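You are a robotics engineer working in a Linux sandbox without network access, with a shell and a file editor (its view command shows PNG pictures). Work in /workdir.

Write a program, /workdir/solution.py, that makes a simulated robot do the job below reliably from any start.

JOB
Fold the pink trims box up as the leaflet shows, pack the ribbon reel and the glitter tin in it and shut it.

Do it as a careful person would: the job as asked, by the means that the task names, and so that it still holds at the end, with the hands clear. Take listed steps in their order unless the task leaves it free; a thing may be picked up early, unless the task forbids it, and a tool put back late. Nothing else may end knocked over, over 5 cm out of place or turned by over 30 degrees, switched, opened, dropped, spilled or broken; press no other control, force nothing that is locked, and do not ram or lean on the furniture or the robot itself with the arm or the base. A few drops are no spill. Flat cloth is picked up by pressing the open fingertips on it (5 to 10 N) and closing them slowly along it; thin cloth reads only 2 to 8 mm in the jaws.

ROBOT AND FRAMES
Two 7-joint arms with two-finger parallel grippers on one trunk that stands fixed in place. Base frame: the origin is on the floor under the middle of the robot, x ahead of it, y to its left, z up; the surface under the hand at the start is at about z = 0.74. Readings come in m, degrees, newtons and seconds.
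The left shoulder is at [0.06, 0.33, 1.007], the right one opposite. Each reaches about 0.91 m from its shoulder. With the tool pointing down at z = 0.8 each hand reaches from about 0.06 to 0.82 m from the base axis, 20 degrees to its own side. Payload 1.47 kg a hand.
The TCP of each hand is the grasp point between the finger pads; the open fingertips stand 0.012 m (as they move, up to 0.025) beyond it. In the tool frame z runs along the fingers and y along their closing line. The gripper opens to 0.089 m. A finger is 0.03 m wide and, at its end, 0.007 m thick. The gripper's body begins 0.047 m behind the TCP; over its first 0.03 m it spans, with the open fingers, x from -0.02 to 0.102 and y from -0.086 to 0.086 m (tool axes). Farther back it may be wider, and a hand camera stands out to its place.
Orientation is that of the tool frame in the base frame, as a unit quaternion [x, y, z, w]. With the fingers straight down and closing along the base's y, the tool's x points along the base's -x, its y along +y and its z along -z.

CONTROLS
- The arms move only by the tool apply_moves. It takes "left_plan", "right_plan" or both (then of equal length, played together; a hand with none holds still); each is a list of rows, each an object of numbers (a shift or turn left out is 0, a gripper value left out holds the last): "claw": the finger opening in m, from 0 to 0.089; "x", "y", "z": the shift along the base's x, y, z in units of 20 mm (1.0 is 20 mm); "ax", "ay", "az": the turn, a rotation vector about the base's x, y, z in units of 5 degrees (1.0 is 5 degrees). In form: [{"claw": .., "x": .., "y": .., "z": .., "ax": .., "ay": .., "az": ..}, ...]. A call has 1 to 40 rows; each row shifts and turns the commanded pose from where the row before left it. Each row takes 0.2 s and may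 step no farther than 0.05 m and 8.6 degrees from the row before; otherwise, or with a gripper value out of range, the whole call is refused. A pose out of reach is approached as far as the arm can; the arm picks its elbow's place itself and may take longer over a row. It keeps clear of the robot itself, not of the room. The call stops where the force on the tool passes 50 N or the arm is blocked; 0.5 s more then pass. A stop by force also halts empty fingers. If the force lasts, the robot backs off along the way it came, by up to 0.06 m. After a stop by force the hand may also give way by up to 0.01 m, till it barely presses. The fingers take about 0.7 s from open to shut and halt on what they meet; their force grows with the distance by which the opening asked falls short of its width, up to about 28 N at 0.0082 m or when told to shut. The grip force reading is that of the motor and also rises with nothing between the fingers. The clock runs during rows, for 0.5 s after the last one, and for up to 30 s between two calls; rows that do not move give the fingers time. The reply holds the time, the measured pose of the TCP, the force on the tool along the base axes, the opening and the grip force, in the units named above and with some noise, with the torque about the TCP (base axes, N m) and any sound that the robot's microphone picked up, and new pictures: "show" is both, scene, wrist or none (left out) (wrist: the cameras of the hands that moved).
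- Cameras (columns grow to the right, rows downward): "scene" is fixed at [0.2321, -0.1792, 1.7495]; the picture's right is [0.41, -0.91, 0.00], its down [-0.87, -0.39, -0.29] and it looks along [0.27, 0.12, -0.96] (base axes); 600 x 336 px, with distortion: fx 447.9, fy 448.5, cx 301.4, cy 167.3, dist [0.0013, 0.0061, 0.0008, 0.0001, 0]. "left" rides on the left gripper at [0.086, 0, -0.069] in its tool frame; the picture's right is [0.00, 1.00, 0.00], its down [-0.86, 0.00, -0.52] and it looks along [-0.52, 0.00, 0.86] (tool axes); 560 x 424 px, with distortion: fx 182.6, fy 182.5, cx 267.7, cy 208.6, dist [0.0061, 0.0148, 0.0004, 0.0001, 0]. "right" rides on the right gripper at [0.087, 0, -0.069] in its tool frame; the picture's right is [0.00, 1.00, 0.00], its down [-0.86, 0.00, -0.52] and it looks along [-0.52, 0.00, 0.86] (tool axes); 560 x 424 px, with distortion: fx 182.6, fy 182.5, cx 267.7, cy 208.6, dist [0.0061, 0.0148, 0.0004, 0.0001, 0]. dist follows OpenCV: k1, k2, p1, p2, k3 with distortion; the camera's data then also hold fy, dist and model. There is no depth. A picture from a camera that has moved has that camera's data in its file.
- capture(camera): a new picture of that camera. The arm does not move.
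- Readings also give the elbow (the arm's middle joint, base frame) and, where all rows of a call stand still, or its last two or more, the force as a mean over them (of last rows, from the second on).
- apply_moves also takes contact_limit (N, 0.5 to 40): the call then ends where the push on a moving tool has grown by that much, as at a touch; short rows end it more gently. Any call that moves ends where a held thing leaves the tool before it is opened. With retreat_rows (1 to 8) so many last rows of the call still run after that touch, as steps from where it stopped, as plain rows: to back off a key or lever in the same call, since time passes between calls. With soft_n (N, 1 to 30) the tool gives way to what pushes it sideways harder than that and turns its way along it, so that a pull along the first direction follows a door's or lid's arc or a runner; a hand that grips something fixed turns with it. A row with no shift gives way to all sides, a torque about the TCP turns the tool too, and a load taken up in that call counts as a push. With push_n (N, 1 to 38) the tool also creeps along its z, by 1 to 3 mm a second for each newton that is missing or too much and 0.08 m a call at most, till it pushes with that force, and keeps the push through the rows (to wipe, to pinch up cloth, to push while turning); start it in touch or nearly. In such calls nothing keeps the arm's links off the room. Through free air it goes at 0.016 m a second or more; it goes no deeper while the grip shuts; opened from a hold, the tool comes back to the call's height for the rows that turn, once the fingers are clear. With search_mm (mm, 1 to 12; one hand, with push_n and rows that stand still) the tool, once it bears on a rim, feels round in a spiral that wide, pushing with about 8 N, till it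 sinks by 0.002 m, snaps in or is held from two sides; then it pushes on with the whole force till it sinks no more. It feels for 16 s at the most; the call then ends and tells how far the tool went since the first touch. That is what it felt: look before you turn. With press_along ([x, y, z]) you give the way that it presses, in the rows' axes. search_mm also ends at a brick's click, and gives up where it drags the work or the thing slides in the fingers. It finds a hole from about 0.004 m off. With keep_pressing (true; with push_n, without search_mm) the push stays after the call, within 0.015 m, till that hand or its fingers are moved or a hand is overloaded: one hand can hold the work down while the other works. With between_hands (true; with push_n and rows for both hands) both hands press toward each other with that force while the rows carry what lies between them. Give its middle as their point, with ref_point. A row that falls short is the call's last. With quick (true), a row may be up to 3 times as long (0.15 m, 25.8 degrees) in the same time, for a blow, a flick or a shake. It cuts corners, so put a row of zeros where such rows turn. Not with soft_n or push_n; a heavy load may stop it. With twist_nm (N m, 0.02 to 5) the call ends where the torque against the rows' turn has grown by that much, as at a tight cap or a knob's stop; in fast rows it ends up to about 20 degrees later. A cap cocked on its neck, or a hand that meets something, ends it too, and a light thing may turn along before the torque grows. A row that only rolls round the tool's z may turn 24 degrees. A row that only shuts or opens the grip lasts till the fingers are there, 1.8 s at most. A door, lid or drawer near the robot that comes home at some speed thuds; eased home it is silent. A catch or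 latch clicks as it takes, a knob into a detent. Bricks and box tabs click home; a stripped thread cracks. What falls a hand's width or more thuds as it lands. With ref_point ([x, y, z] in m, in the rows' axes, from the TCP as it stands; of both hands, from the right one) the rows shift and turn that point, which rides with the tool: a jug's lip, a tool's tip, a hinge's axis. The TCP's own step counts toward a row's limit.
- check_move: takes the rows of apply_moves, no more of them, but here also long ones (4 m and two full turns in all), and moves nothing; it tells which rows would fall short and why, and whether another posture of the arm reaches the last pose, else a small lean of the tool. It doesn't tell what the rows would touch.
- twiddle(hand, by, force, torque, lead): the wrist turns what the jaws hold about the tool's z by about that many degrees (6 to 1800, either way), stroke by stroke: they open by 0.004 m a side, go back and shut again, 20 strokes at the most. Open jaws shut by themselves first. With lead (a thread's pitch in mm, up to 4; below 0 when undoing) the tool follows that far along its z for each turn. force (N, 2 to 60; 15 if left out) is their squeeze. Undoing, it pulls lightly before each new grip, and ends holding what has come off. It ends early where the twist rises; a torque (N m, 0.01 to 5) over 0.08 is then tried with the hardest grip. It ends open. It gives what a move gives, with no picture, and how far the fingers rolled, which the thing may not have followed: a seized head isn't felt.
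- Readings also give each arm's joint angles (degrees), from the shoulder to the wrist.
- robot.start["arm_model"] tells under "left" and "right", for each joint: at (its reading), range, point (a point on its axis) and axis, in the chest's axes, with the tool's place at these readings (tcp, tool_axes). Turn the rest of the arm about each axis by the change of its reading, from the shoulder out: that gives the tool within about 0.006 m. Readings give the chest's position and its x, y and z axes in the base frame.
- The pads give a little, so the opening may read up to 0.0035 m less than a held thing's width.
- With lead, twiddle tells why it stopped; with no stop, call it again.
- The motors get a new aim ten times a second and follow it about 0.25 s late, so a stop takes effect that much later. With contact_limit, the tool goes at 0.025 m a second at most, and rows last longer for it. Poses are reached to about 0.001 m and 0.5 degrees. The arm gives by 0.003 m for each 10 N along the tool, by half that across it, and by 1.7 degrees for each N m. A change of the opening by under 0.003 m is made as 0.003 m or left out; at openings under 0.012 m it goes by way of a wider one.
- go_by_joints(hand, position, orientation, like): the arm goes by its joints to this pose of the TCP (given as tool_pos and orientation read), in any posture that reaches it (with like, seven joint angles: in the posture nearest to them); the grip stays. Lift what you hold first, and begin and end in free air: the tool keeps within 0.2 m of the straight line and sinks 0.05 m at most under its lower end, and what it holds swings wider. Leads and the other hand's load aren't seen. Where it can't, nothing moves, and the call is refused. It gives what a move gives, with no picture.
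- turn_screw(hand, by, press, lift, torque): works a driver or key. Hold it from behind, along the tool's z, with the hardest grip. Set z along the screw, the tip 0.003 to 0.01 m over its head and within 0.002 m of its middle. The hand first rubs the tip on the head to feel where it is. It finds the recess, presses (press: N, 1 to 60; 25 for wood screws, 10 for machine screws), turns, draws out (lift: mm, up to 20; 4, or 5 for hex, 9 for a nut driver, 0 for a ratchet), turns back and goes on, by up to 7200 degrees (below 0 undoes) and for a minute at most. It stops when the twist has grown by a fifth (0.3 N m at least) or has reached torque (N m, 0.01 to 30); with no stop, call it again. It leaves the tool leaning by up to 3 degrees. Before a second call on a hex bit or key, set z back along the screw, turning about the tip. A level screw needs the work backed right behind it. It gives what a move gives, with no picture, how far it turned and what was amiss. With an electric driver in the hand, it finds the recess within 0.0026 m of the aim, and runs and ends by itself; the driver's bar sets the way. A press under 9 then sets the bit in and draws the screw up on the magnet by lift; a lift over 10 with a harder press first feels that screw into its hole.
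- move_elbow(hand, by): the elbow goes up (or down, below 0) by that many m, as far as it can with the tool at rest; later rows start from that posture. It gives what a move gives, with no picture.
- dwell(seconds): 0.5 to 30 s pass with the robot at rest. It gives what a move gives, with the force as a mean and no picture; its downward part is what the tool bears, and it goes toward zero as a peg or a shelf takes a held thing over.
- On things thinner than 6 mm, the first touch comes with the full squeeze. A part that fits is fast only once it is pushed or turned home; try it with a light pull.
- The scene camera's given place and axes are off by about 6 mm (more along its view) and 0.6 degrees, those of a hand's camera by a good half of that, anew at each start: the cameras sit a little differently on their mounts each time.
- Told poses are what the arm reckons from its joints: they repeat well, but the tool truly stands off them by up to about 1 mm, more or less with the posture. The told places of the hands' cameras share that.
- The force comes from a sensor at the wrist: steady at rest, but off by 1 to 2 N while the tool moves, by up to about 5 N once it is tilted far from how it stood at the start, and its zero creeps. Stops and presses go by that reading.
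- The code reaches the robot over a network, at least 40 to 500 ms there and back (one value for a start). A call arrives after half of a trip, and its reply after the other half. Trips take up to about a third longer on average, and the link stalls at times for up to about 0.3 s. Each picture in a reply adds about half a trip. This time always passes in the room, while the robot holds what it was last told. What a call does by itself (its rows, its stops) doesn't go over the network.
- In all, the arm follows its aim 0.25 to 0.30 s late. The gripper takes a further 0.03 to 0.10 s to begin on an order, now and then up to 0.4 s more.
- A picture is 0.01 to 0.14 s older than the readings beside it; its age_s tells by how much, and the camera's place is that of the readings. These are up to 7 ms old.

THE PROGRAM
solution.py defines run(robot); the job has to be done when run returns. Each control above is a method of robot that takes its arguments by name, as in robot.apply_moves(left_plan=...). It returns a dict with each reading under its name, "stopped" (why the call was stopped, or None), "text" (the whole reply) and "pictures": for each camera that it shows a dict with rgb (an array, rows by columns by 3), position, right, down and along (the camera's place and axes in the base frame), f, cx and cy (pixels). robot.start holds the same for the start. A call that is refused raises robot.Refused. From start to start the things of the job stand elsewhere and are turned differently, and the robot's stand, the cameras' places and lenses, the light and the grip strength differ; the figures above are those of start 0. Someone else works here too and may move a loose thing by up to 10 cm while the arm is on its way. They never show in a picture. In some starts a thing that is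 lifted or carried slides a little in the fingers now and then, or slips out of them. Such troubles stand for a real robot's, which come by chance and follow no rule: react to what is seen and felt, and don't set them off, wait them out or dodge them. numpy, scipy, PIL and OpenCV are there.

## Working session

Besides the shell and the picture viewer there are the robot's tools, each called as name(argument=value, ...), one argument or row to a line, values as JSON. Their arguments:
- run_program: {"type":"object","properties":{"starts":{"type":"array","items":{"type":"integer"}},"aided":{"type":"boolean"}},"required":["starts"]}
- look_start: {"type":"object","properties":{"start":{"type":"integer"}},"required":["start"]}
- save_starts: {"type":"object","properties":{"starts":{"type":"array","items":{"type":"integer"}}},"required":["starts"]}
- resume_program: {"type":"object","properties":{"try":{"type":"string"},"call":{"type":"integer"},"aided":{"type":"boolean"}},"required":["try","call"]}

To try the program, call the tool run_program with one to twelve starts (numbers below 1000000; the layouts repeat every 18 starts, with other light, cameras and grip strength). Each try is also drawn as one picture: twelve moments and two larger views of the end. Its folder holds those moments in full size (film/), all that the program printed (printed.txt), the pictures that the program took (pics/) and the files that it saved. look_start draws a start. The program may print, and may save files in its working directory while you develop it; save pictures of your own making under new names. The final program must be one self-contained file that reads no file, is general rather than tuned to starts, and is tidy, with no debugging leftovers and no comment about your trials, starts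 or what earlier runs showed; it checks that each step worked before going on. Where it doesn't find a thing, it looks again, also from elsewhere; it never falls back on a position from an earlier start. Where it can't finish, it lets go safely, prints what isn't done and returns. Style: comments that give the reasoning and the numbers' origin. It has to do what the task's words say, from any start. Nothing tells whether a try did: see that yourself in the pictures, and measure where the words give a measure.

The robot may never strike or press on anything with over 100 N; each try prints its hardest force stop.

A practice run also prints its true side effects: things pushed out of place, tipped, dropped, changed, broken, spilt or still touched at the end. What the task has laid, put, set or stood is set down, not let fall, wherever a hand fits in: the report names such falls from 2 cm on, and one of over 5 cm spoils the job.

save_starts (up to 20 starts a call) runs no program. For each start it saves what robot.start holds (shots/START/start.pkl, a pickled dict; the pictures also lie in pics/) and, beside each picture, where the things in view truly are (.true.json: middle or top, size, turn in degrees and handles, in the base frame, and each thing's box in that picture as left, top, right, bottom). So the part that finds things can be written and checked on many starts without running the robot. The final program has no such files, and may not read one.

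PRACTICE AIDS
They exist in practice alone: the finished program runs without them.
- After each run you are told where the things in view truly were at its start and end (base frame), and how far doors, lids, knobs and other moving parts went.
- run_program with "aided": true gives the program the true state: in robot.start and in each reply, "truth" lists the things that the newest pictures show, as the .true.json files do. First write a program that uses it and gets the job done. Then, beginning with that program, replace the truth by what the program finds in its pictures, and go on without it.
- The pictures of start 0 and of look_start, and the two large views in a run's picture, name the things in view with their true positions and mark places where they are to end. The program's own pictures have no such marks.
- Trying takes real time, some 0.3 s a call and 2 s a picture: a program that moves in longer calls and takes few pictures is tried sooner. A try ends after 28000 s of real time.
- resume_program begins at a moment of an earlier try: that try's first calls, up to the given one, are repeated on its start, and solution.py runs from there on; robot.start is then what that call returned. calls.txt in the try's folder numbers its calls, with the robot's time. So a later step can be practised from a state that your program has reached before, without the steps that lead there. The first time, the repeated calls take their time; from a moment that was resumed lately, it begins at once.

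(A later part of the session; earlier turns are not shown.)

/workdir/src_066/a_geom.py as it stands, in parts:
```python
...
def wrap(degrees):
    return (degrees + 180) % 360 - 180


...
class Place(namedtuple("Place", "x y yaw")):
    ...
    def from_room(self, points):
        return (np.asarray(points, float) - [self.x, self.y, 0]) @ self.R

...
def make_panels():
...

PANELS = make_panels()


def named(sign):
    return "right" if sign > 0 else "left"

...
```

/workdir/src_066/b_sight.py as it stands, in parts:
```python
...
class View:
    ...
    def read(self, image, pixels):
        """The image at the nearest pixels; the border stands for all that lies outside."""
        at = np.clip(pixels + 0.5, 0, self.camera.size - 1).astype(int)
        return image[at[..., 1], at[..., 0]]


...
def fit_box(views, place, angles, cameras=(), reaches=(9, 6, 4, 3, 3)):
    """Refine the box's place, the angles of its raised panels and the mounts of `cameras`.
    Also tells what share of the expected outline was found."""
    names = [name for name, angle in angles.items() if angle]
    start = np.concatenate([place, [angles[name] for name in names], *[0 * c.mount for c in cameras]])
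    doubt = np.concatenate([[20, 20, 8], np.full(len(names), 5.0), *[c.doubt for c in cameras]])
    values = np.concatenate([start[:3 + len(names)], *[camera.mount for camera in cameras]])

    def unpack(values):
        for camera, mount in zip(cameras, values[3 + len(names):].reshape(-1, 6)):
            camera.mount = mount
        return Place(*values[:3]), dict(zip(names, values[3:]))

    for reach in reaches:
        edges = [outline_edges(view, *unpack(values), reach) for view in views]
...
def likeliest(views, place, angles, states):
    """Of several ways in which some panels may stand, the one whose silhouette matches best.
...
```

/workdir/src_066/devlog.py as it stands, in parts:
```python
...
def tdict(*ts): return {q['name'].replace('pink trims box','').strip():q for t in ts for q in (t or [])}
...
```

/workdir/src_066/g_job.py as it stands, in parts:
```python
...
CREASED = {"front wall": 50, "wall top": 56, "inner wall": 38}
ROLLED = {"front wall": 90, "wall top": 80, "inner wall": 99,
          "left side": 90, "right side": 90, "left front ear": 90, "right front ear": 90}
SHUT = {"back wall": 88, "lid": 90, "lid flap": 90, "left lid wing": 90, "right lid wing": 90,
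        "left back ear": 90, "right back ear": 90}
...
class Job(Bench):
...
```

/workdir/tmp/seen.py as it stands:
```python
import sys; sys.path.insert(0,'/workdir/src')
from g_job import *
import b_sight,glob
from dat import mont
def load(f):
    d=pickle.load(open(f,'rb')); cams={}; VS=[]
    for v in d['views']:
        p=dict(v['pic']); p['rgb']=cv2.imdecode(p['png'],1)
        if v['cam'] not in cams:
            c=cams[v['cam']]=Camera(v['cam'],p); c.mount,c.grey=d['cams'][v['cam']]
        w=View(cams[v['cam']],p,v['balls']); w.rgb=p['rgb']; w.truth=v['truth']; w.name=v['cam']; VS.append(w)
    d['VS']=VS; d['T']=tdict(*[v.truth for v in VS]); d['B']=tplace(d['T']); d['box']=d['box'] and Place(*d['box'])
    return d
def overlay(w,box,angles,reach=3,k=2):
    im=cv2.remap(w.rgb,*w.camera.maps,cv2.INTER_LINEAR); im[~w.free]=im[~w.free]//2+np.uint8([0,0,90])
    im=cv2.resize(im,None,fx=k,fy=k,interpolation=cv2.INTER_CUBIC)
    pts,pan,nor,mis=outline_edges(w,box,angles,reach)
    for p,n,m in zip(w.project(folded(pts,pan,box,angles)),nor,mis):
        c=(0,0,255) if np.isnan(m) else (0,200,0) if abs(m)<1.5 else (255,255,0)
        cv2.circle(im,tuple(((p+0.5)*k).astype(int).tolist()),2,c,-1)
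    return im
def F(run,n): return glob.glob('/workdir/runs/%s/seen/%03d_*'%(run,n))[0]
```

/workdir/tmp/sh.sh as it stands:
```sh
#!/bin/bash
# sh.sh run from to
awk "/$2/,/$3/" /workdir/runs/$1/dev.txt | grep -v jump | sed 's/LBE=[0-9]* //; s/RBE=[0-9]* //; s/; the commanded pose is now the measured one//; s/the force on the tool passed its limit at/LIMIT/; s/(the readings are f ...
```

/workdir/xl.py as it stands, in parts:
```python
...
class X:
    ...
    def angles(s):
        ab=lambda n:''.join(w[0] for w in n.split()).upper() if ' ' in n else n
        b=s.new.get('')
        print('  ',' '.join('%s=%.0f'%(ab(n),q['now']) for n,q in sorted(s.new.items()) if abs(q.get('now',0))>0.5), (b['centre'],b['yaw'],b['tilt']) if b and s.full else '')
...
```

```bash
cd /workdir; grep -E "survey|=====|plan" runs/066_start206/dev.txt | tail -17 | cut -c1-330; tmp/sh.sh 066_start206 "shut the lid 1" "shut the lid 2" 150; tmp/sh.sh 066_start211 "fold up a side 0" "fold up a side 1" 150
```

```text
#400 survey 441 -4 178.9 share 0.95/320 err[-0.7  1.1] -0.3 | FW=87/90 WT=78/83 IW=98/96 LF=76/76 RS=89/90 RLW=98/99 RBE=94/93 RFE=90/90 LS=90/89 LLW=97/99 LBE=93/93 LFE=87/90
#400 ===== shut the lid 0 real 1194 sim 892
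#400 plan right hinge[ 0.  71.5] along[-1.  0.] cam[-1.  0.] score 13 spare 18 hold [ 91.5 -18.   32. ] z[  0.  69. -72.] x[  0. -72. -69.]
#448 survey 443 4 179.1 share 0.90/776 err[-1.4  2. ] 0.1 | FW=86/90 WT=74/83 IW=98/96 BW=86/88 lid=89/93 LF=91/87 RS=90/90 RLW=90/99 RBE=86/? RFE=90/? LS=90/90 LLW=90/99 LBE=86/92 LFE=87/90 | best 88/90/90/90/90/90/90:0 85/84/90/90/90/90/90:-116 82/80/90/90/90/90/90:-264
#448 ===== shut the lid 1 real 1447 sim 1065
#448 plan right  score 35 spare 35
#470 survey 443 4 179.0 share 0.88/786 err[-1.4  1.9] 0.1 | FW=86/90 WT=74/83 IW=98/96 BW=86/88 lid=89/94 LF=91/86 RS=90/90 RLW=90/99 RBE=86/? RFE=89/? LS=92/90 LLW=90/99 LBE=86/91 LFE=87/90 | best 88/90/90/90/90/90/90:0 85/84/90/90/90/90/90:-113 82/80/90/90/90/90/90:-250
#470 ===== shut the lid 2 real 1587 sim 1191
#470 plan left  score 28 spare 35
#492 survey 443 5 179.1 share 0.90/786 err[-1.6  1.7] 0.2 | FW=86/90 WT=74/83 IW=98/96 BW=86/88 lid=89/94 LF=91/86 RS=90/90 RLW=90/99 RBE=86/? RFE=89/? LS=91/90 LLW=90/99 LBE=86/? LFE=87/90 | best 88/90/90/90/90/90/90:0 85/84/90/90/90/90/90:-132 82/80/90/90/90/90/90:-285
#492 ===== shut the lid 3 real 1719 sim 1313
#492 plan right  score 14 spare 35
#514 survey 443 5 179.1 share 0.90/784 err[-1.7  1.8] 0.1 | FW=86/90 WT=74/83 IW=98/96 BW=86/88 lid=89/94 LF=91/86 RS=89/90 RLW=90/99 RBE=86/? RFE=89/? LS=91/90 LLW=90/99 LBE=86/91 LFE=87/90 | best 88/90/90/90/90/90/90:0 85/84/90/90/90/90/90:-118 82/80/90/90/90/90/90:-278
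#514 ===== shut the lid 4 real 1861 sim 1440
#514 plan right  score 20 spare 35
#536 survey 442 5 179.2 share 0.89/780 err[-1.6  1.7] 0.0 | FW=86/90 WT=74/83 IW=98/96 BW=86/88 lid=89/94 LF=91/86 RS=90/90 RLW=90/98 RBE=87/91 RFE=90/90 LS=91/90 LLW=90/99 LBE=86/? LFE=87/? | best 88/90/90/90/90/90/90:0 85/84/90/90/90/90/90:-122 82/80/90/90/90/90/90:-269
#537 ===== end real 1994 sim 1573
#448 ===== shut the lid 1 real 1447 sim 1065
#448 plan right  score 35 spare 35
#451 glance 440 8 178.4 share 0.91/214 err[ 2.  -1.5] -0.5
#452   r tip[ -0.6 -70.3 141.3] e[-0.7  0.2  0.1] F[-0.2  0.6  0.3] w89
#453   r tip[ -0.2 -75.7  70.2] e[-0.2 -0.4  0.2] F[-0.1  0.6  0.2] w89
#454   r tip[ -0.8 -80.9  43.2] e[-0.8 -0.4  0. ] F[-0.2  0.4  0.4] w89 BW=88 FW=90 IW=96 LFE=90 LLW=99 LS=90 lid=93 LF=87 RLW=99 RS=90 WT=83 box[-1.3
#455   r tip[ -0.5 -80.7  32.2] e[-0.5  0.   0.6] F[-0.4 -0.   1.5] w89 BW=88 FW=90 IW=96 LFE=90 LLW=99 LS=90 lid=94 RLW=99 RS=90 WT=83 box[-1.3  0.8]
#459   r tip[  0.1 -79.   56.8] e[ 0.  -0.3  0. ] F[-0.3  0.6  0.2] w89 BW=88 FW=90 IW=96 LFE=90 LLW=99 LS=90 lid=94 LF=86 RLW=99 RS=90 WT=83 box[-1.3
#460   r tip[ -0.7 -79.4 295.1] e[-0.8 -0.7  0.3] F[-0.1  0.7  0.1] w89
#470 survey 443 4 179.0 share 0.88/786 err[-1.4  1.9] 0.1 | FW=86/90 WT=74/83 IW=98/96 BW=86/88 lid=89/94 LF=91/86 RS=90/90 RLW=90/99 RBE=86/? RFE=89/
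#470 ===== shut the lid 2 real 1587 sim 1191
#27 ===== fold up a side 0 real 62 sim 57
#27 plan left hinge[ 91.5 -25. ] along[0. 1.] cam[0. 1.] score 27 spare 35 hold [-30.   0.   3.] z[ -0. -69. -72.] x[ 71.  51. -49.]
#29   r tip[167.1 372.2 218. ] e[0.4 0.3 0.3] F[-0.5  0.6  0.1] w0
#31 glance 449 -208 173.7 share 0.98/88 err[-0.4 -1.7] 0.2
#32   r tip[-36.3 -10.2  74.8] e[ 0.8 -0.  -0.1] F[-0.1  0.4 -0.1] w0
#33   r tip[-37.1 -10.3  16.2] e[ 0.  -0.1  0.3] F[-0.3  0.6  0. ] w0
#34   r tip[-37.  -10.   10.3] e[-0.   0.3 -5.7] F[ 6.9  2.6 22.7] w0
#35   r tip[-37.  -10.   10.4] e[-3.3 -0.9  0.1] F[ 1.1 -0.5 20.2] w0
#37 glance 448 -210 173.6 share 0.96/67 err[0.4 0.4] 0.1
#38   l tip[107.1 -21.7  83.1] e[-0.3 -0.4  0.2] F[ 0.1 -0.2  0. ] w89
#39   l tip[110.1 -21.1  60. ] e[-0.1  0.1 -0.3] F[ 0.  -0.1 -0.3] w89
#40   l tip[110.1 -21.1  13.2] e[-0.1  0.1 -0.1] F[ 0.  -0.2  0.2] w89
#41   l tip[107.8 -21.3   5.9] e[-0.6 -0.1  0.2] F[ 0.1 -0.2  0.1] w89
#42   l tip[108.1 -21.3   5.5] e[-0.3 -0.1  0.6] F[-0.2  0.2  0.8] w89
#43   l tip[108.5 -21.3   5.4] e[ 0.1 -0.1  1.1] F[-0.4  0.2  2. ] w89
#44   l tip[101.1 -20.7   5.5] e[3.6 0.5 0.7] F[ 5.4 -1.5  3.7] w89
#45   l tip[ 20.3 -24.8  55.6] e[-0.6  0.1  0.4] F[0.  0.  0.2] w89
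#47   l tip[ 73.3 -25.   57. ] e[-0.5 -0.   0.4] F[ 0.1  0.1 -0.2] w89
#48   l tip[ 74.3 -25.6 127.9] e[ 0.5 -0.6  0.5] F[-0.2  0.3 -0.2] w89
#50   r tip[-33.   -9.6 101.7] e[  4.    0.4 -10.1] F[-0.4  0.8 -0.3] w0
#53   r tip[167.6 371.6 229.5] e[ 0.2 -0.2 -0.4] F[-0.6  0.3 -0.1] w89
#55 survey 450 -211 173.2 share 0.99/398 err[ 0.4 -0.1] -0.0 | RS=7/8 | best 10:611 0:596 20:535
#55 ===== fold up a side 1 real 142 sim 118
```

```bash
cd /workdir; cat tmp/v6.py; ls runs/066_start206/seen | tail -12
```

```text
from seen import *
ims=[]
for a in sys.argv[1:]:
    r,n=a.split(':'); f=[f for f in glob.glob('/workdir/runs/%s/seen/%03d_*'%(r,int(n))) if 'discs' not in f][0]; d=load(f)
    ang={n:q['now'] for n,q in d['T'].items() if n in PANELS and 'now' in q}; A={**d['angles'],**ang}
    for w in d['VS']:
        im=overlay(w,d['B'],A,k=1); ims.append(cv2.resize(im,(560,424)) if w.name=='scene' else im)
mont(ims,3,'m.png',0.9)
400_survey.pkl
404_glance.pkl
410_glance.pkl
448_survey.pkl
451_glance.pkl
470_survey.pkl
473_glance.pkl
492_survey.pkl
495_glance.pkl
514_survey.pkl
517_glance.pkl
536_survey.pkl
```

```bash
cd /workdir; cat tmp/scoops.py; python tmp/scoops.py 066 064 063 | cut -c1-170 | awk 'NR<=4 || /FAIL|fail/' ; python tmp/scoops.py 066 | wc -l
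```

```text
import sys,glob,re,numpy as np
num=lambda s:np.array([float(x) for x in re.findall(r'-?\d+\.?\d*',s)])
for r in sys.argv[1:]:
  for d in sorted(glob.glob('/workdir/runs/%s*'%r),key=lambda d:int(d.split('start')[-1])):
    T=open(d+'/dev.txt').read()
    parts=re.split(r'#\d+ ===== ',T)
    for i,p in enumerate(parts[1:-1],1):
        head=p.split('\n')[0]; name=re.match(r'(.*) (\d) real',head)
        m=re.findall(r'plan (\w+) hinge\[(.*?)\] along\[(.*?)\] cam\[(.*?)\].*',p)
        if not m or not name: continue
        hand,hinge,al,cam=m[-1]; p2=p[p.rindex(' hinge['):]
        out=np.cross([*num(al),0],[0,0,1]); out=out*np.sign(out[:2]@num(hinge))
        L=[(num(a),num(b),num(c)) for h,a,b,c in re.findall(r'  ([lr]) tip\[(.*?)\] e\[(.*?)\] F\[(.*?)\] w8\d',p2) if h==hand[0]]
        k=[j for j,(t,e,f) in enumerate(L) if 11.5<t[2]<19]
        if not k: continue
        k=k[0]; free=L[k][2]; o=''
        for t,e,f in L[k+1:]:
            if t[2]>11.4: break
            o+=' | z%.1f F%.1f,%.1f'%(t[2],(f-free)@out,(f-free)[2])
        nx=re.match(r'(.*) (\d) real',parts[i+1].split('\n')[0])
        fail=bool(nx and nx[1]==name[1])
        print('FAIL' if fail else 'ok  ',d.split('/')[-1][:3],d.split('start')[-1].ljust(2),name[1][-10:].ljust(10),name[2],hand[0],'%+d'%(num(al)@num(cam)),'%+d'%(np.cross(out,[*num(al),0])[2]),o)
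ok   066 198  up a side 0 l +1 +1  | z5.7 F0.0,0.2 | z5.7 F-0.8,1.1 | z5.5 F5.1,3.2
ok   066 198  left side 0 r -1 -1  | z6.3 F-0.5,1.0 | z8.4 F7.6,-0.3
ok   066 198 front wall 0 l +1 -1  | z5.7 F-0.4,0.1 | z5.6 F-0.5,1.7 | z5.4 F3.0,1.0
ok   066 198 t lid wing 0 l -1 -1  | z5.6 F0.0,0.1 | z5.3 F0.5,0.9 | z5.1 F3.9,1.7 | z4.9 F6.3,2.7
FAIL 066 206 ut the lid 0 r +1 +1  | z6.0 F-0.1,0.4 | z5.9 F-0.6,2.3 | z5.6 F2.4,0.6 | z5.6 F3.3,0.7
FAIL 066 211  up a side 0 l +1 +1  | z5.9 F0.1,-0.1 | z5.5 F-0.2,0.6 | z5.4 F-0.4,1.8 | z5.5 F5.4,3.5
FAIL 064 102  left side 0 r +1 +1  | z6.1 F-0.6,0.9 | z7.1 F6.3,-0.3
FAIL 064 105  up a side 0 l +1 +1  | z5.7 F0.2,0.6 | z5.6 F-0.2,1.7 | z5.4 F4.8,2.1
FAIL 064 117  up a side 0 l +1 +1  | z6.5 F-0.2,0.1 | z6.1 F-0.2,2.6 | z5.8 F5.5,4.1
FAIL 063 6  ut the lid 0 r +1 +1  | z9.5 F-0.3,0.5 | z9.2 F-0.1,2.8 | z9.2 F3.2,1.3
FAIL 063 8   left side 0 r +1 -1  | z9.6 F-0.3,1.2 | z11.1 F2.0,3.1
FAIL 063 8  ut the lid 0 r +1 +1  | z9.5 F-0.2,1.2 | z9.3 F2.4,0.1 | z9.4 F3.8,-0.2
FAIL 063 9   up a side 0 l +1 +1  | z9.5 F-0.1,1.6 | z9.3 F4.8,3.7
FAIL 063 11  up a side 0 l +1 +1  | z9.4 F0.7,1.3 | z11.4 F1.6,3.1
FAIL 063 13  up a side 0 l +1 +1  | z8.8 F-0.2,0.7 | z8.7 F0.6,2.2 | z8.6 F3.9,1.4 | z8.4 F5.4,2.4
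85
```

```bash
cd /workdir; python tmp/scoops.py 066 064 063 062 > tmp/scoops.txt; python - <<'EOF'
import collections,re
C=collections.defaultdict(lambda:[0,0])
for l in open('/workdir/tmp/scoops.txt'):
    m=re.match(r'(ok  |FAIL) (\d+) (\d+) +(.{10}) ?(\d) ([lr]) ([+-]1) ([+-]1)',l)
    if not m: m=re.match(r'(ok  |FAIL) (\d+) (\d+) +(.*?) (\d) ([lr]) ([+-]1) ([+-]1)',l)
    k='side' if 'side' in m[4] else 'lid' if 'the lid' in m[4] else 'wall' if 'wall' in m[4] else 'wing/flap'
    c=C[(k,m[7],m[8],m[6])]; c[0]+=1; c[1]+=m[1]=='FAIL'
for k in sorted(C): print(k,C[k])
EOF
grep "side" tmp/scoops.txt | grep -E " 06[46] " | grep "+1 +1" | cut -c1-150
```

```text
('lid', '+1', '+1', 'r') [30, 7]
('lid', '-1', '+1', 'l') [2, 0]
('lid', '-1', '-1', 'r') [2, 0]
('side', '+1', '+1', 'l') [42, 7]
('side', '+1', '+1', 'r') [11, 1]
('side', '+1', '-1', 'l') [6, 0]
('side', '+1', '-1', 'r') [26, 1]
('side', '-1', '+1', 'l') [3, 0]
('side', '-1', '+1', 'r') [1, 0]
('side', '-1', '-1', 'l') [10, 0]
('side', '-1', '-1', 'r') [6, 0]
('wall', '+1', '+1', 'l') [3, 0]
('wall', '+1', '+1', 'r') [2, 0]
('wall', '+1', '-1', 'l') [30, 0]
('wall', '-1', '+1', 'l') [1, 0]
('wing/flap', '+1', '+1', 'l') [15, 1]
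('wing/flap', '+1', '+1', 'r') [52, 0]
('wing/flap', '+1', '-1', 'r') [13, 0]
('wing/flap', '-1', '+1', 'l') [2, 0]
('wing/flap', '-1', '+1', 'r') [2, 0]
('wing/flap', '-1', '-1', 'l') [16, 1]
('wing/flap', '-1', '-1', 'r') [4, 0]
ok   066 198  up a side 0 l +1 +1  | z5.7 F0.0,0.2 | z5.7 F-0.8,1.1 | z5.5 F5.1,3.2
ok   066 199  up a side 0 l +1 +1  | z5.8 F0.2,0.0 | z5.6 F-0.1,0.4 | z5.5 F-0.7,1.6 | z4.9 F7.5,5.1
ok   066 200  up a side 0 l +1 +1  | z5.7 F0.0,-0.1 | z5.5 F-0.9,1.6 | z4.9 F5.0,4.1
ok   066 201  up a side 0 l +1 +1  | z5.8 F0.2,0.6 | z5.6 F-0.5,1.5 | z5.5 F3.2,2.5 | z5.5 F4.7,1.6
ok   066 201  left side 0 l +1 +1  | z5.7 F0.1,0.3 | z5.6 F0.2,1.2 | z6.6 F5.6,-0.1
ok   066 203  up a side 0 l +1 +1  | z6.1 F-0.3,0.3 | z5.9 F-0.7,1.5 | z5.6 F5.2,4.6
ok   066 203 right side 0 r +1 +1  | z6.0 F-0.4,-0.2 | z5.7 F0.3,1.0 | z5.6 F7.4,-0.6
ok   066 204  up a side 0 l +1 +1  | z6.2 F0.0,0.2 | z5.6 F0.1,0.0 | z4.8 F0.0,-0.1 | z4.7 F-0.8,1.3 | z5.2 F5.5,3.0
ok   066 210  up a side 0 l +1 +1  | z6.2 F0.3,1.4 | z5.8 F5.0,2.1
ok   066 210  left side 0 r +1 +1  | z6.0 F0.1,0.0 | z5.5 F-0.1,1.7 | z7.1 F7.2,-0.3
FAIL 066 211  up a side 0 l +1 +1  | z5.9 F0.1,-0.1 | z5.5 F-0.2,0.6 | z5.4 F-0.4,1.8 | z5.5 F5.4,3.5
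ok   066 211  up a side 1 l +1 +1  | z5.9 F-0.5,0.1 | z5.7 F-0.6,1.2 | z5.1 F3.0,2.4 | z5.0 F4.6,2.1
ok   066 211  left side 0 r +1 +1  | z6.0 F0.2,0.9 | z8.0 F7.8,-0.5
ok   066 215  left side 0 r +1 +1  | z6.5 F-0.2,1.9 | z7.8 F7.5,0.0
ok   064 101  up a side 0 l +1 +1  | z5.6 F-0.1,0.0 | z5.5 F0.5,1.7 | z5.2 F4.5,1.6
ok   064 102  up a side 0 l +1 +1  | z6.0 F-0.2,0.5 | z6.0 F0.1,0.1 | z5.9 F-0.4,1.7 | z5.3 F6.6,3.1
FAIL 064 102  left side 0 r +1 +1  | z6.1 F-0.6,0.9 | z7.1 F6.3,-0.3
ok   064 103  up a side 0 l +1 +1  | z5.7 F0.3,1.1 | z5.2 F5.4,1.0
ok   064 103  left side 0 r +1 +1  | z6.0 F0.0,0.0 | z5.4 F0.4,0.8 | z5.4 F0.4,1.1 | z5.9 F7.0,-0.4
FAIL 064 105  up a side 0 l +1 +1  | z5.7 F0.2,0.6 | z5.6 F-0.2,1.7 | z5.4 F4.8,2.1
ok   064 105  up a side 1 l +1 +1  | z5.9 F0.0,-0.1 | z5.8 F-0.8,1.2 | z5.4 F3.9,1.4 | z5.5 F6.0,2.3
ok   064 105  left side 0 r +1 +1  | z5.7 F0.3,0.2 | z5.7 F0.1,0.0 | z5.3 F-0.3,3.3 | z6.5 F7.6,0.0
ok   064 108  up a side 0 l +1 +1  | z6.2 F0.0,0.1 | z6.2 F-0.2,1.3 | z5.4 F5.0,3.7
ok   064 109  up a side 0 l +1 +1  | z6.1 F0.0,0.4 | z5.4 F0.1,0.4 | z5.1 F-0.4,1.0 | z4.5 F7.5,3.1
ok   064 110  up a side 0 l +1 +1  | z5.7 F-0.2,0.4 | z5.8 F-0.2,0.0 | z5.6 F-0.8,1.7 | z5.4 F5.1,3.7
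ok   064 111  up a side 0 l +1 +1  | z5.6 F0.4,0.4 | z5.5 F-0.2,1.6 | z5.3 F3.8,1.2 | z5.3 F5.3,1.4
ok   064 111  left side 0 l +1 +1  | z6.0 F0.0,0.3 | z5.5 F0.1,0.7 | z5.5 F0.2,1.8 | z5.3 F4.0,0.5 | z5.3 F4.5,0.8
FAIL 064 117  up a side 0 l +1 +1  | z6.5 F-0.2,0.1 | z6.1 F-0.2,2.6 | z5.8 F5.5,4.1
ok   064 117  up a side 1 l +1 +1  | z6.2 F0.1,1.8 | z5.8 F5.8,1.7
```

```bash
cd /workdir; cat > solution.py <<'EOF'
import sys; sys.path.insert(0,'/workdir/src')
from g_job import *
Dev.tries=6; Dev.resume=('063_start6',387)
_wait=Rig.wait; W=[1,4,10,25,75]
def wait(self,s): _wait(self,W.pop(0) if s==75 else s)
Rig.wait=wait
EOF
```

```text
(no output)
```

resume_program(
  try="063_start6",
  call=387,
  aided=true,
)

```text
start 6: the program ran to its end; ended at 1051 s after 61 calls; force stops 0; side effects: none; picture: runs/067_start6/film.png
truly, at the start (base frame, m): pink trims box middle [0.525, -0.113, 0.741], turned -157.0 degrees; ribbon reel middle [0.597, 0.185, 0.755], turned 18.0 degrees; pink trims box inside top [0.525, -0.115, 0.743], turned -157.0 degrees; glitter tin middle [0.569, 0.271, 0.754], turned 18.0 degrees; ribbon board middle [0.583, 0.228, 0.743], turned 18.0 degrees; pink trims box inner wall middle [0.464, 0.032, 0.741], turned to -0.0 degrees (shut 90.0, open 0.0); pink trims box right front ear middle [0.378, -0.069, 0.741], turned to -0.0 degrees (shut 90.0, open 0.0); pink trims box right side middle [0.416, -0.159, 0.741], turned to -0.0 degrees (shut 90.0, open 0.0); pink trims box wall top middle [0.475, 0.005, 0.741], turned to -0.0 degrees (shut 90.0, open 0.0); pink trims box left front ear middle [0.596, 0.022, 0.741], turned to -0.0 degrees (shut 90.0, open 0.0); pink trims box front wall middle [0.487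, -0.023, 0.741], turned to -0.0 degrees (shut 90.0, open 0.0); pink trims box right back ear middle [0.454, -0.249, 0.741], turned to 0.0 degrees (shut 90.0, open 0.0); pink trims box back wall middle [0.563, -0.204, 0.741], turned to -0.0 degrees (shut 90.0, open 0.0); pink trims box right lid wing middle [0.501, -0.334, 0.741], turned to 0.0 degrees (shut 90.0, open 0.0); pink trims box left side middle [0.634, -0.068, 0.741], turned to -0.0 degrees (shut 90.0, open 0.0); pink trims box lid middle [0.599, -0.29, 0.741], turned to 0.0 degrees (shut 90.0, open 0.0)
truly, at the end (base frame, m): pink trims box middle [0.525, -0.006, 0.741], turned 179.0 degrees; ribbon board middle [0.583, 0.228, 0.743], turned 18.0 degrees; pink trims box wall top middle [0.526, 0.063, 0.795], turned to 81.5 degrees (shut 90.0, open 0.0); pink trims box front wall middle [0.526, 0.066, 0.768], turned to 89.5 degrees (shut 90.0, open 0.0); pink trims box inner wall middle [0.526, 0.059, 0.769], turned to 97.6 degrees (shut 90.0, open 0.0); pink trims box right side middle [0.434, -0.005, 0.768], turned to 89.6 degrees (shut 90.0, open 0.0)
truly, parts that move: pink trims box inner wall turns from 90 (shut) to 0 (open) degrees: -0 at the start, -0 to 97.7 on the way, 97.6 at the end; pink trims box right front ear turns from 90 (shut) to 0 (open) degrees: -0 at the start, -0 to 89.6 on the way, 89.6 at the end; pink trims box right side turns from 90 (shut) to 0 (open) degrees: -0 at the start, -0 to 89.8 on the way, 89.6 at the end; pink trims box wall top turns from 90 (shut) to 0 (open) degrees: -0 at the start, -0 to 81.5 on the way, 81.5 at the end; pink trims box left front ear turns from 90 (shut) to 0 (open) degrees: -0 at the start, -0 to 89.6 on the way, 89.6 at the end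; pink trims box front wall turns from 90 (shut) to 0 (open) degrees: -0 at the start, -0 to 89.5 on the way, 89.5 at the end; pink trims box right back ear turns from 90 (shut) to 0 (open) degrees: 0 at the start, 0 to 90 on the way, 89.5 at the end; pink trims box back wall turns from 90 (shut) to 0 (open) degrees: -0 at the start, -0.4 to 90.5 on the way, 88.7 at the end
The box is folded, packed and shut.
```

```bash
cd /workdir; grep -E "survey|=====|plan|MISS" runs/067_start6/dev.txt | sed 's/RS=.*| best/| best/' | cut -c1-260
```

```text
#387 ===== shut the lid 0 real 1 sim 918
#387 plan left  score 35 spare 35
#403 survey 526 -15 179.8 share 0.96/375 err[-0.8 -1.1] -0.2 | FW=86/90 WT=80/82 IW=99/98 LF=77/? RS=89/90 RLW=98/99 RBE=88/84 RFE=90/90 LS=90/89 LLW=99/99 LBE=88/87 LFE=90/90
#403 plan right hinge[ 0.  71.5] along[-1.  0.] cam[-1.  0.] score 26 spare 35 hold [ 91.5 -18.   32. ] z[  0.  69. -72.] x[  0. -72. -69.]
#447 survey 526 -6 179.3 share 0.91/847 err[-1.3  0.4] 0.0 | FW=85/90 WT=77/82 IW=98/98 BW=87/89 lid=88/94 LF=91/86 | best 88/90/90/90/90/90/90:0 85/84/90/90/90/90/90:-140 82/80/90/90/90/90/90:-281
#448 ===== end real 182 sim 1051
```

```bash
cd /workdir; cat > solution.py <<'EOF'
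import sys; sys.path.insert(0,'/workdir/src')
from g_job import *
import g_job
Dev.tries=6; Dev.resume=('063_start6',387)
_wait=Rig.wait
def wait(self,s): _wait(self,3 if s==75 else s)
Rig.wait=wait
_lid=g_job.lid_way
def lid_way(camera,angle,*a,**k): return _lid(camera,min(angle,[76,81,85,88,93,93][Dev.job.attempt]),*a,**k)
g_job.lid_way=lid_way
_steps=Job.steps
def steps(self):
    s=_steps(self); s[-1]=(s[-1][0],lambda:self.attempt==5,s[-1][2]); return s
Job.steps=steps
EOF
```

```text
(no output)
```

resume_program(
  try="063_start6",
  call=387,
  aided=true,
)

```text
start 6: the program ran to its end; ended at 1349 s after 178 calls; force stops 0; side effects: none; picture: runs/068_start6/film.png
truly, at the start (base frame, m): pink trims box middle [0.525, -0.113, 0.741], turned -157.0 degrees; ribbon reel middle [0.597, 0.185, 0.755], turned 18.0 degrees; pink trims box inside top [0.525, -0.115, 0.743], turned -157.0 degrees; glitter tin middle [0.569, 0.271, 0.754], turned 18.0 degrees; ribbon board middle [0.583, 0.228, 0.743], turned 18.0 degrees; pink trims box inner wall middle [0.464, 0.032, 0.741], turned to -0.0 degrees (shut 90.0, open 0.0); pink trims box right front ear middle [0.378, -0.069, 0.741], turned to -0.0 degrees (shut 90.0, open 0.0); pink trims box right side middle [0.416, -0.159, 0.741], turned to -0.0 degrees (shut 90.0, open 0.0); pink trims box wall top middle [0.475, 0.005, 0.741], turned to -0.0 degrees (shut 90.0, open 0.0); pink trims box left front ear middle [0.596, 0.022, 0.741], turned to -0.0 degrees (shut 90.0, open 0.0); pink trims box front wall middle [0.487, -0.023, 0.741], turned to -0.0 degrees (shut 90.0, open 0.0); pink trims box right back ear middle [0.454, -0.249, 0.741], turned to 0.0 degrees (shut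 90.0, open 0.0); pink trims box back wall middle [0.563, -0.204, 0.741], turned to -0.0 degrees (shut 90.0, open 0.0); pink trims box right lid wing middle [0.501, -0.334, 0.741], turned to 0.0 degrees (shut 90.0, open 0.0); pink trims box left side middle [0.634, -0.068, 0.741], turned to -0.0 degrees (shut 90.0, open 0.0); pink trims box lid middle [0.599, -0.29, 0.741], turned to 0.0 degrees (shut 90.0, open 0.0)
truly, at the end (base frame, m): ribbon board middle [0.583, 0.228, 0.743], turned 18.0 degrees; pink trims box wall top middle [0.533, 0.08, 0.795], turned to 81.6 degrees (shut 90.0, open 0.0); pink trims box front wall middle [0.533, 0.083, 0.768], turned to 89.5 degrees (shut 90.0, open 0.0); pink trims box inner wall middle [0.533, 0.076, 0.769], turned to 97.5 degrees (shut 90.0, open 0.0); pink trims box right side middle [0.44, 0.014, 0.768], turned to 90.5 degrees (shut 90.0, open 0.0)
truly, parts that move: pink trims box inner wall turns from 90 (shut) to 0 (open) degrees: -0 at the start, -0 to 97.7 on the way, 97.5 at the end; pink trims box right front ear turns from 90 (shut) to 0 (open) degrees: -0 at the start, -0 to 89.6 on the way, 89.6 at the end; pink trims box right side turns from 90 (shut) to 0 (open) degrees: -0 at the start, -0 to 90.6 on the way, 90.5 at the end; pink trims box wall top turns from 90 (shut) to 0 (open) degrees: -0 at the start, -0 to 81.6 on the way, 81.6 at the end; pink trims box left front ear turns from 90 (shut) to 0 (open) degrees: -0 at the start, -0 to 89.6 on the way, 89.6 at the end; pink trims box front wall turns from 90 (shut) to 0 (open) degrees: -0 at the start, -0 to 89.5 on the way, 89.5 at the end; pink trims box right back ear turns from 90 (shut) to 0 (open) degrees: 0 at the start, 0 to 112.3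 on the way, 89.5 at the end; pink trims box back wall turns from 90 (shut) to 0 (open) degrees: -0 at the start, -0 to 90.5 on the way, 87.7 at the end
While trying to shut the lid: the lid met something on its way down.
The box is folded, packed and shut.
```

```bash
cd /workdir; grep -E "survey|=====|plan|MISS" runs/068_start6/dev.txt | sed 's/RS=.*| best/| best/' | cut -c1-260
```

```text
#387 ===== shut the lid 0 real 1 sim 918
#387 plan left  score 35 spare 35
#403 survey 526 -15 179.5 share 0.96/372 err[-0.9 -1.4] -0.2 | FW=87/90 WT=80/82 IW=99/98 LF=77/? RS=89/90 RLW=98/99 RBE=88/84 RFE=90/90 LS=90/89 LLW=100/99 LBE=88/87 LFE=90/90
#403 plan right hinge[ 0.  71.5] along[-1.  0.] cam[-1.  0.] score 26 spare 35 hold [ 91.5 -18.   32. ] z[  0.  69. -72.] x[  0. -72. -69.]
#447 survey 526 -16 178.9 share 0.89/729 err[ 0.2 10.9] 0.2 | FW=73/90 WT=80/82 IW=99/98 BW=59/46 lid=31/43 LF=85/77 | best 72/18/77:1210 60/36/77:1198 48/54/77:1077
#447 ===== shut the lid 1 real 189 sim 1043
#447 plan right hinge[ 0.  71.5] along[ 1. -0.] cam[-1.  0.] score 16 spare 32 hold [ 91.5 -18.   32. ] z[  0.  69. -72.] x[  0. -72. -69.]
#471 MISS the lid met something on its way down
#484 survey 529 -4 178.4 share 0.88/732 err[-0.  10.1] -0.1 | FW=74/90 WT=80/82 IW=98/98 BW=58/47 lid=33/44 LF=84/76 | best 72/18/77:1143 60/36/77:1142 48/54/77:1121
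#484 ===== shut the lid 2 real 314 sim 1129
#484 plan right hinge[ 0.  71.5] along[-1.  0.] cam[-1.  0.] score 8 spare 25 hold [ 91.5 -18.   32. ] z[  0.  69. -72.] x[  0. -72. -69.]
#524 survey 532 11 178.9 share 0.93/765 err[-0.9  0.7] 0.1 | FW=85/90 WT=83/82 IW=101/98 BW=85/87 lid=86/86 LF=90/92 | best 85/84/90/90/90/90/90:11 88/90/90/90/90/90/90:0 82/80/90/90/90/90/90:-132
#524 ===== shut the lid 3 real 467 sim 1228
#524 plan left  score 29 spare 35
#544 survey 531 11 178.9 share 0.90/858 err[0.1 1. ] 0.1 | FW=84/90 WT=76/82 IW=98/98 BW=87/87 lid=87/90 LF=90/90 | best 88/90/90/90/90/90/90:0 85/84/90/90/90/90/90:-118 82/80/90/90/90/90/90:-239
#544 ===== shut the lid 4 real 533 sim 1290
#544 plan left  score 12 spare 35
#564 survey 532 11 178.9 share 0.90/845 err[-0.8  1. ] 0.1 | FW=84/90 WT=76/82 IW=98/98 BW=88/88 lid=88/94 LF=91/86 | best 88/90/90/90/90/90/90:0 85/84/90/90/90/90/90:-159 82/80/90/90/90/90/90:-265
#565 ===== end real 591 sim 1349
```

```bash
cd /workdir; cat tmp/seen.py; cat tmp/v5.py | head -30
```

```text
import sys; sys.path.insert(0,'/workdir/src')
from g_job import *
import b_sight,glob
from dat import mont
def load(f):
    d=pickle.load(open(f,'rb')); cams={}; VS=[]
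    for v in d['views']:
        p=dict(v['pic']); p['rgb']=cv2.imdecode(p['png'],1)
        if v['cam'] not in cams:
            c=cams[v['cam']]=Camera(v['cam'],p); c.mount,c.grey=d['cams'][v['cam']]
        w=View(cams[v['cam']],p,v['balls']); w.rgb=p['rgb']; w.truth=v['truth']; w.name=v['cam']; VS.append(w)
    d['VS']=VS; d['T']=tdict(*[v.truth for v in VS]); d['B']=tplace(d['T']); d['box']=d['box'] and Place(*d['box'])
    return d
def overlay(w,box,angles,reach=3,k=2):
    im=cv2.remap(w.rgb,*w.camera.maps,cv2.INTER_LINEAR); im[~w.free]=im[~w.free]//2+np.uint8([0,0,90])
    im=cv2.resize(im,None,fx=k,fy=k,interpolation=cv2.INTER_CUBIC)
    pts,pan,nor,mis=outline_edges(w,box,angles,reach)
    for p,n,m in zip(w.project(folded(pts,pan,box,angles)),nor,mis):
        c=(0,0,255) if np.isnan(m) else (0,200,0) if abs(m)<1.5 else (255,255,0)
        cv2.circle(im,tuple(((p+0.5)*k).astype(int).tolist()),2,c,-1)
    return im
def F(run,n): return glob.glob('/workdir/runs/%s/seen/%03d_*'%(run,n))[0]
from seen import *
ims=[]
for r,n in [a.split(':') for a in sys.argv[1:]]:
    d=load([f for f in glob.glob('/workdir/runs/%s/seen/%03d_*'%(r,int(n))) if 'survey' not in f][0]); w=d['VS'][-1]
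    im=cv2.remap(w.rgb,*w.camera.maps,cv2.INTER_LINEAR); im[~w.free]=im[~w.free]//2+np.uint8([0,0,90])
    find_discs(w,6,lambda p:p[:,0]>0)
    for p,s in DISCS[-2:]: cv2.polylines(im,[w.project(ring(33,20)+[p.x,p.y,0]).astype(np.int32)],True,(0,255,0))
    ims+=[im[:300],(disc_colour(w)*255).astype(np.uint8)[:300]]
mont(ims,2,'m.png',0.9)
```

```bash
cd /workdir; python - <<'EOF'
p='src/b_sight.py'; s=open(p).read()
s=s.replace('''    doubt = np.concatenate([[20, 20, 8], np.full(len(names), 5.0), *[c.doubt for c in cameras]])
''','''    locked = ROLLED if angles.get("inner wall", 0) > 85 else {}
    doubt = np.concatenate([[20, 20, 8], [LOCK[0] if name in locked else 5 for name in names],
                            *[camera.doubt for camera in cameras]])
''')
s=s.replace('''LAST={}
''','''LAST={}; LOCK=[5]
''')
open(p,'w').write(s)
p='src/g_job.py'; s=open(p).read()
old='''ROLLED = {"front wall": 90, "wall top": 80, "inner wall": 99,
          "left side": 90, "right side": 90, "left front ear": 90, "right front ear": 90}
'''
assert old in s
s=s.replace(old,''); open(p,'w').write(s)
p='src/a_geom.py'; s=open(p).read()
s=s.replace('''PANELS = make_panels()
''','''PANELS = make_panels()
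# The angles at which the rolled front wall locks itself and the sides.
ROLLED = {"front wall": 90, "wall top": 82, "inner wall": 97,
          "left side": 90, "right side": 90, "left front ear": 90, "right front ear": 90}
''')
open(p,'w').write(s)
EOF
cat > tmp/lock.py <<'EOF'
from seen import *
import collections
R=collections.defaultdict(list)
for f in sorted(sum([glob.glob('/workdir/runs/%s*/seen/*survey*'%r) for r in sys.argv[2:]],[])):
    d=pickle.load(open(f,'rb'))
    if d['angles'].get('inner wall',0)<85 or not d['outcomes'] or ('lid' not in d['outcomes'][0] and int(f[-14:-11])%4): continue
    d=load(f); B=d['B']; o=f[14:26]+f[-14:-11]; lid='lid' in d['outcomes'][0]
    if lid: o+=' true %.0f+%.0f'%(d['T']['back wall']['now'],d['T']['lid']['now'])
    for lock in eval(sys.argv[1]):
        b_sight.LOCK[0]=lock; A={**d['angles'],**ROLLED}; views=d['VS']; state=d['outcomes'][0]
        box,fitted,share=fit_box(views,d['box'],{**A,**state})
        for _ in range(3):
            guess,state=state,likeliest(views,box,A,d['outcomes'])
            box,fitted,share=fit_box(views,box,{**A,**state})
            if state==guess: break
        e=B.from_room([box.x,box.y,0])[:2]; R[lock,lid].append([*e,wrap(box.yaw-B.yaw),share])
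        if lid: o+=' | %s %.2f %.0f+%.0f=%.1f'%(e,share,fitted.get('back wall',0),fitted.get('lid',0),fitted.get('back wall',0)+fitted.get('lid',0))
    if lid: print(o,flush=True)
np.set_printoptions(precision=2)
for k,v in sorted(R.items()): v=np.array(v); print(k,len(v),'mean',v.mean(0),'sd',v.std(0),'max',np.abs(v).max(0),'min share %.2f'%v[:,3].min())
EOF
cd tmp; timeout 570 python lock.py "(5,1,0.3)" 066 068
```

```text
Traceback (most recent call last):
  File "/workdir/tmp/lock.py", line 11, in <module>
    box,fitted,share=fit_box(views,d['box'],{**A,**state})
                     ~~~~~~~^^^^^^^^^^^^^^^^^^^^^^^^^^^^^^
  File "/workdir/src/b_sight.py", line 350, in fit_box
    step = np.linalg.solve(slopes.T * weights @ slopes + np.diag(doubt ** -2),
                                                                 ~~~~~~^^~~~
ValueError: Integers to negative integer powers are not allowed.
```

```bash
cd /workdir; sed -i 's/if name in locked else 5 for/if name in locked else 5.0 for/' src/b_sight.py; cd tmp; timeout 570 python lock.py "(5.,1.,0.3)" 066 068
```

```text
066_start198433 true 88+94 | [-2.   3.3] 0.88 88+89=177.9 | [-1.9  0.2] 0.87 85+93=177.7 | [-1.7 -1.3] 0.89 83+94=177.3
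066_start199454 true 88+93 | [-0.9 -1.6] 0.91 83+93=176.4 | [-0.9 -2.1] 0.92 83+94=176.3 | [-1.  -2.8] 0.90 82+94=176.2
066_start200420 true 88+93 | [-2.2  2.4] 0.93 87+91=177.7 | [-2.   0.5] 0.90 84+93=177.5 | [-1.8 -0.4] 0.87 83+94=177.2
066_start201437 true 88+93 | [-1.4 -2.7] 0.92 81+95=176.6 | [-0.8 -2.8] 0.93 81+96=176.8 | [-0.7 -2.7] 0.90 81+96=176.8
066_start202464 true 88+94 | [-0.  -3.4] 0.92 80+96=176.4 | [-0.2 -3.3] 0.91 81+96=176.3 | [-0.2 -3.2] 0.91 81+96=176.3
066_start203455 true 88+93 | [-0.1 -1.4] 0.92 82+95=177.4 | [-0.1 -1.2] 0.91 83+95=177.5 | [-0.1 -1.7] 0.91 82+95=177.4
066_start204458 true 88+94 | [-0.7  2.1] 0.90 86+89=175.1 | [-0.6  0.5] 0.87 85+90=174.9 | [-0.1 -0.2] 0.85 84+91=175.0
066_start206448 true 88+93 | [-1.2  1.9] 0.89 86+89=174.6 | [-1.4  0.8] 0.88 85+90=174.6 | [-1.3 -0. ] 0.87 84+91=174.5
066_start206470 true 88+94 | [-1.1  1.8] 0.87 86+89=174.8 | [-1.4  0.8] 0.87 85+90=174.7 | [-1.2  0.2] 0.86 84+91=174.7
066_start206492 true 88+94 | [-1.3  1.6] 0.88 86+89=174.8 | [-1.4  0.5] 0.88 85+90=174.6 | [-1.3 -0.2] 0.87 84+91=174.6
066_start206514 true 88+94 | [-1.3  1.7] 0.89 86+89=174.8 | [-1.3  0.6] 0.88 84+90=174.7 | [-1.1  0. ] 0.87 84+91=174.7
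066_start206536 true 88+94 | [-1.2  1.6] 0.88 86+89=175.6 | [-1.4  0.3] 0.87 85+90=174.8 | [-1.4 -0.4] 0.85 84+91=174.7
066_start210431 true 88+93 | [ 0.2 -0.9] 0.89 83+94=177.6 | [ 0.3 -1.3] 0.88 83+95=177.6 | [ 0.2 -1.8] 0.87 82+95=177.4
066_start211451 true 88+93 | [-0.3  0.9] 0.94 85+92=177.0 | [-0.2 -0.3] 0.93 83+94=176.9 | [-0.2 -2.2] 0.90 81+95=176.6
066_start212417 true 88+93 | [-1.7  2.5] 0.83 89+90=178.7 | [-1.3 -0.5] 0.83 86+93=178.6 | [-1.2 -0.8] 0.81 85+93=178.5
066_start215450 true 88+93 | [-1.5 -3.9] 0.94 80+96=176.0 | [-1.2 -3.7] 0.93 80+96=176.1 | [-1.1 -3.6] 0.93 80+96=176.1
068_start6/s447 true 46+43 | [0.3 9.6] 0.89 56+34=90.9 | [-0.2 -1.9] 0.87 42+48=89.8 | [-0.3 10.5] 0.80 56+35=91.4
068_start6/s484 true 47+44 | [-0.1 -0.4] 0.90 43+48=91.1 | [-0.3 -2. ] 0.89 41+50=90.8 | [ 0.  10.3] 0.78 58+33=91.4
068_start6/s524 true 87+86 | [-0.6  0.7] 0.93 85+86=170.9 | [-1.1  0.1] 0.88 84+87=170.9 | [-1.1  0.5] 0.91 85+86=171.0
068_start6/s544 true 87+90 | [0.1 0.9] 0.90 87+87=174.1 | [ 0.2 -0.7] 0.87 85+89=174.0 | [ 0.2 -0.7] 0.90 85+89=174.0
068_start6/s564 true 88+94 | [-1.5  1.1] 0.90 88+88=175.3 | [-0.5 -0.5] 0.86 86+89=175.4 | [-0.3 -0.6] 0.86 86+90=175.4
(0.3, False) 9 mean [-0.28 -0.52 -0.09  0.92] sd [0.7  0.72 0.17 0.04] max [1.4  1.99 0.32 0.96] min share 0.83
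(0.3, True) 21 mean [-0.75 -0.06 -0.09  0.87] sd [0.61 3.58 0.15 0.04] max [ 1.77 10.49  0.53  0.93] min share 0.78
(1.0, False) 9 mean [-0.33 -0.11 -0.1   0.93] sd [0.65 0.64 0.18 0.03] max [1.39 1.19 0.36 0.96] min share 0.85
(1.0, True) 21 mean [-0.84 -0.76 -0.06  0.89] sd [0.65 1.37 0.14 0.03] max [2.02 3.68 0.33 0.93] min share 0.83
(5.0, False) 9 mean [-0.44  0.26 -0.14  0.93] sd [0.7  0.66 0.19 0.02] max [1.65 1.34 0.4  0.96] min share 0.89
(5.0, True) 21 mean [-0.89  0.84  0.    0.9 ] sd [0.73 2.77 0.18 0.02] max [2.17 9.56 0.4  0.94] min share 0.83
```

```bash
cd /workdir; cat > tmp/moved.py <<'EOF'
from seen import *
for run in sorted(sum([glob.glob('/workdir/runs/%s*'%r) for r in sys.argv[1:]],[])):
    last={}; o=''
    for f in sorted(glob.glob(run+'/seen/*.pkl')):
        d=pickle.load(open(f,'rb')); T=tdict(*[v['truth'] for v in d['views']])
        for n in('ribbon reel','glitter tin','ribbon board'):
            if n in T:
                c=np.array(T[n]['centre'])*1000
                if n in last and np.linalg.norm(c-last[n])>2 and abs(c[2]-last[n][2])<1.5 and c[2]>753 or n=='ribbon board' and n in last and np.linalg.norm(c-last[n])>2: o+=' %s %s %s'%(f.split('/')[-1],n,c-last[n])
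                last[n]=c
    print(run[-12:],o)
EOF
cd tmp; python moved.py 063 066 062
```

```text
s/062_start0 
/062_start10 
/062_start11 
/062_start13 
/062_start14 
/062_start15 
/062_start16 
/062_start17 
s/062_start2 
s/062_start4 
s/062_start6 
s/062_start7 
s/063_start1 
/063_start11 
/063_start12  244_survey.pkl ribbon reel [ 0. 10.  0.] 244_survey.pkl glitter tin [-2. 10.  0.] 244_survey.pkl ribbon board [-1. 10.  0.] 419_survey.pkl ribbon board [0. 3. 0.]
/063_start13 
/063_start16 
/063_start17 
s/063_start3 
s/063_start5 
s/063_start6 
s/063_start7 
s/063_start8 
s/063_start9 
066_start198 
066_start199 
066_start200 
066_start201 
066_start202 
066_start203 
066_start204 
066_start206 
066_start210 
066_start211 
066_start212 
066_start215 
```

```bash
cd /workdir; for w in leaflet board box; do echo $w; for d in runs/06[2346]*; do grep -h "found $w\|seek $w" $d/dev.txt | awk -v d=${d##*start} '{for(i=1;i<=NF;i++) if($i ~ /\]$/){s=$(i+1);break}; o=o (($2=="seek")?"s":"") s ","} END{printf "%s:%s ", d, o}'; done; echo; done | fold -w 220; for k in packed loose close; do echo $k; grep -h "discs $k" runs/066*/dev.txt | grep -o "[0-9.-]*:[a-zA-Z]*" | sort | awk -F: '{if($2=="NONE") n=n" "$1; else o=o" "$1":"substr($2,1,1)} END{print substr(o,1,120); print "none max", substr(n,length(n)-40)}'; done
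```

```text
leaflet
0:0.85,0.75, 10:0.88,0.84, 11:0.88,0.81, 13:0.86,0.81, 14:0.85,0.70, 15:0.86,0.72, 16:0.79,0.74, 17:0.85,0.80, 2:0.94,0.85, 4:0.86,0.77, 6:0.89,0.87, 7:0.92,0.76, 1:0.86,0.80, 11:0.88,0.81, 12:s0.49,0.61,0.88, 13:0.86,0.
81, 16:0.79,0.74, 17:0.85,0.80, 3:0.83,0.82, 5:0.79,0.82, 6:0.89,0.87, 7:0.92,0.76, 8:0.93,0.81, 9:0.85,0.70, 101:0.83,0.77, 102:s0.32,s0.54,0.60,0.85, 103:0.87,0.71, 104:0.86,0.81, 105:0.83,0.79, 106:0.81,0.78, 107:0.89
,0.84, 108:0.83,0.70, 109:0.86,0.82, 110:0.91,0.76, 111:0.83,0.78, 117:0.89,0.76, 198:0.84,0.77, 199:0.84,0.70, 200:0.90,0.89, 201:0.83,0.82, 202:0.82,0.70, 203:0.88,0.86, 204:0.88,0.80, 206:s0.48,0.67,0.75, 210:0.90,0.8
6, 211:0.90,0.82, 212:0.92,0.82, 215:0.93,0.91, 
board
0:0.96,1.00,1.00,1.00, 10:0.98,1.00,1.00,1.00, 11:0.96,1.00,1.00,1.00, 13:0.89,0.97,0.97,1.00, 14:0.96,1.00,1.00,1.00, 15:0.94,1.00,1.00,1.00, 16:0.97,1.00,1.00,1.00, 17:0.90,1.00, 2:0.91,1.00,1.00,1.00, 4:0.94,1.00,1.00
,1.00, 6:0.92,1.00,1.00,1.00, 7:0.92,1.00, 1:0.93,0.99,0.99,1.00, 11:0.96,1.00,1.00,1.00, 12:0.96,1.00,0.99,0.99, 13:0.89,0.97,0.97,1.00, 16:0.97,1.00,1.00,1.00, 17:0.92,1.00,1.00,1.00, 3:0.94,0.98,0.98,1.00, 5:0.97,1.00
,1.00,1.00, 6:0.92,1.00,1.00,1.00, 7:0.93,1.00,1.00,1.00, 8:0.99,1.00,1.00,1.00, 9:0.92,1.00,1.00,1.00, 101:0.94,1.00, 102:0.95,1.00, 103:0.94,0.98, 104:0.96,1.00, 105:0.93,1.00, 106:0.96,1.00, 107:0.91,1.00, 108:0.92,1.
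00, 109:0.94,0.98, 110:0.91,1.00, 111:0.88,0.99, 117:0.92,1.00, 198:0.95,1.00,1.00,1.00, 199:0.94,0.98,0.98,1.00, 200:0.93,1.00,1.00,1.00, 201:0.92,0.99,0.99,1.00, 202:0.94,1.00,1.00,1.00, 203:1.00,1.00,1.00,1.00, 204:0.
88,1.00,1.00,1.00, 206:0.89,1.00,1.00,1.00, 210:0.99,1.00,1.00,1.00, 211:0.89,0.98,0.97,1.00, 212:0.98,1.00,1.00,1.00, 215:0.93,1.00,1.00,1.00, 
box
0:0.99, 10:0.99, 11:0.98, 13:0.99, 14:0.99, 15:0.99, 16:0.99, 17:0.99, 2:0.99, 4:0.98, 6:0.99, 7:0.99, 1:0.98, 11:0.98, 12:s0.77,1.00, 13:0.99, 16:0.99, 17:0.99, 3:0.99, 5:1.00, 6:0.99, 7:0.99, 8:0.97, 9:0.97, 101:0.99, 
102:0.99, 103:0.99, 104:0.99, 105:0.99, 106:0.99, 107:0.99, 108:0.99, 109:0.98, 110:0.99, 111:1.00, 117:0.99, 198:0.99, 199:0.96, 200:0.99, 201:0.94, 202:1.00, 203:0.96, 204:0.99, 206:0.92, 210:0.98, 211:0.99, 212:0.96, 
215:0.99, 
packed
 0.78:t 0.79:t 0.82:t 0.82:t 0.85:t 0.87:t 0.87:t 0.91:t 0.93:t 0.93:t 0.93:t 0.93:t 0.97:r 0.97:r 0.97:r 0.98:r 0.98:r 
none max 1 0.11 0.11 0.11 0.11 0.11 0.12 0.12 0.12
loose
 0.66:r 0.70:r 0.72:r 0.76:t 0.77:r 0.77:t 0.77:t 0.78:r 0.78:r 0.81:r 0.81:t 0.81:t 0.83:t 0.83:t 0.83:t 0.86:t 0.86:t 
none max 5 0.35 0.35 0.35 0.38 0.39 0.43 0.43 0.48
close
 0.79:t 0.80:t 0.81:r 0.84:r 0.84:t 0.85:r 0.85:r 0.85:t 0.86:t 0.87:r 0.88:r 0.88:t 0.89:r 0.90:r 0.90:r 0.90:r 0.90:t 
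none max 
```

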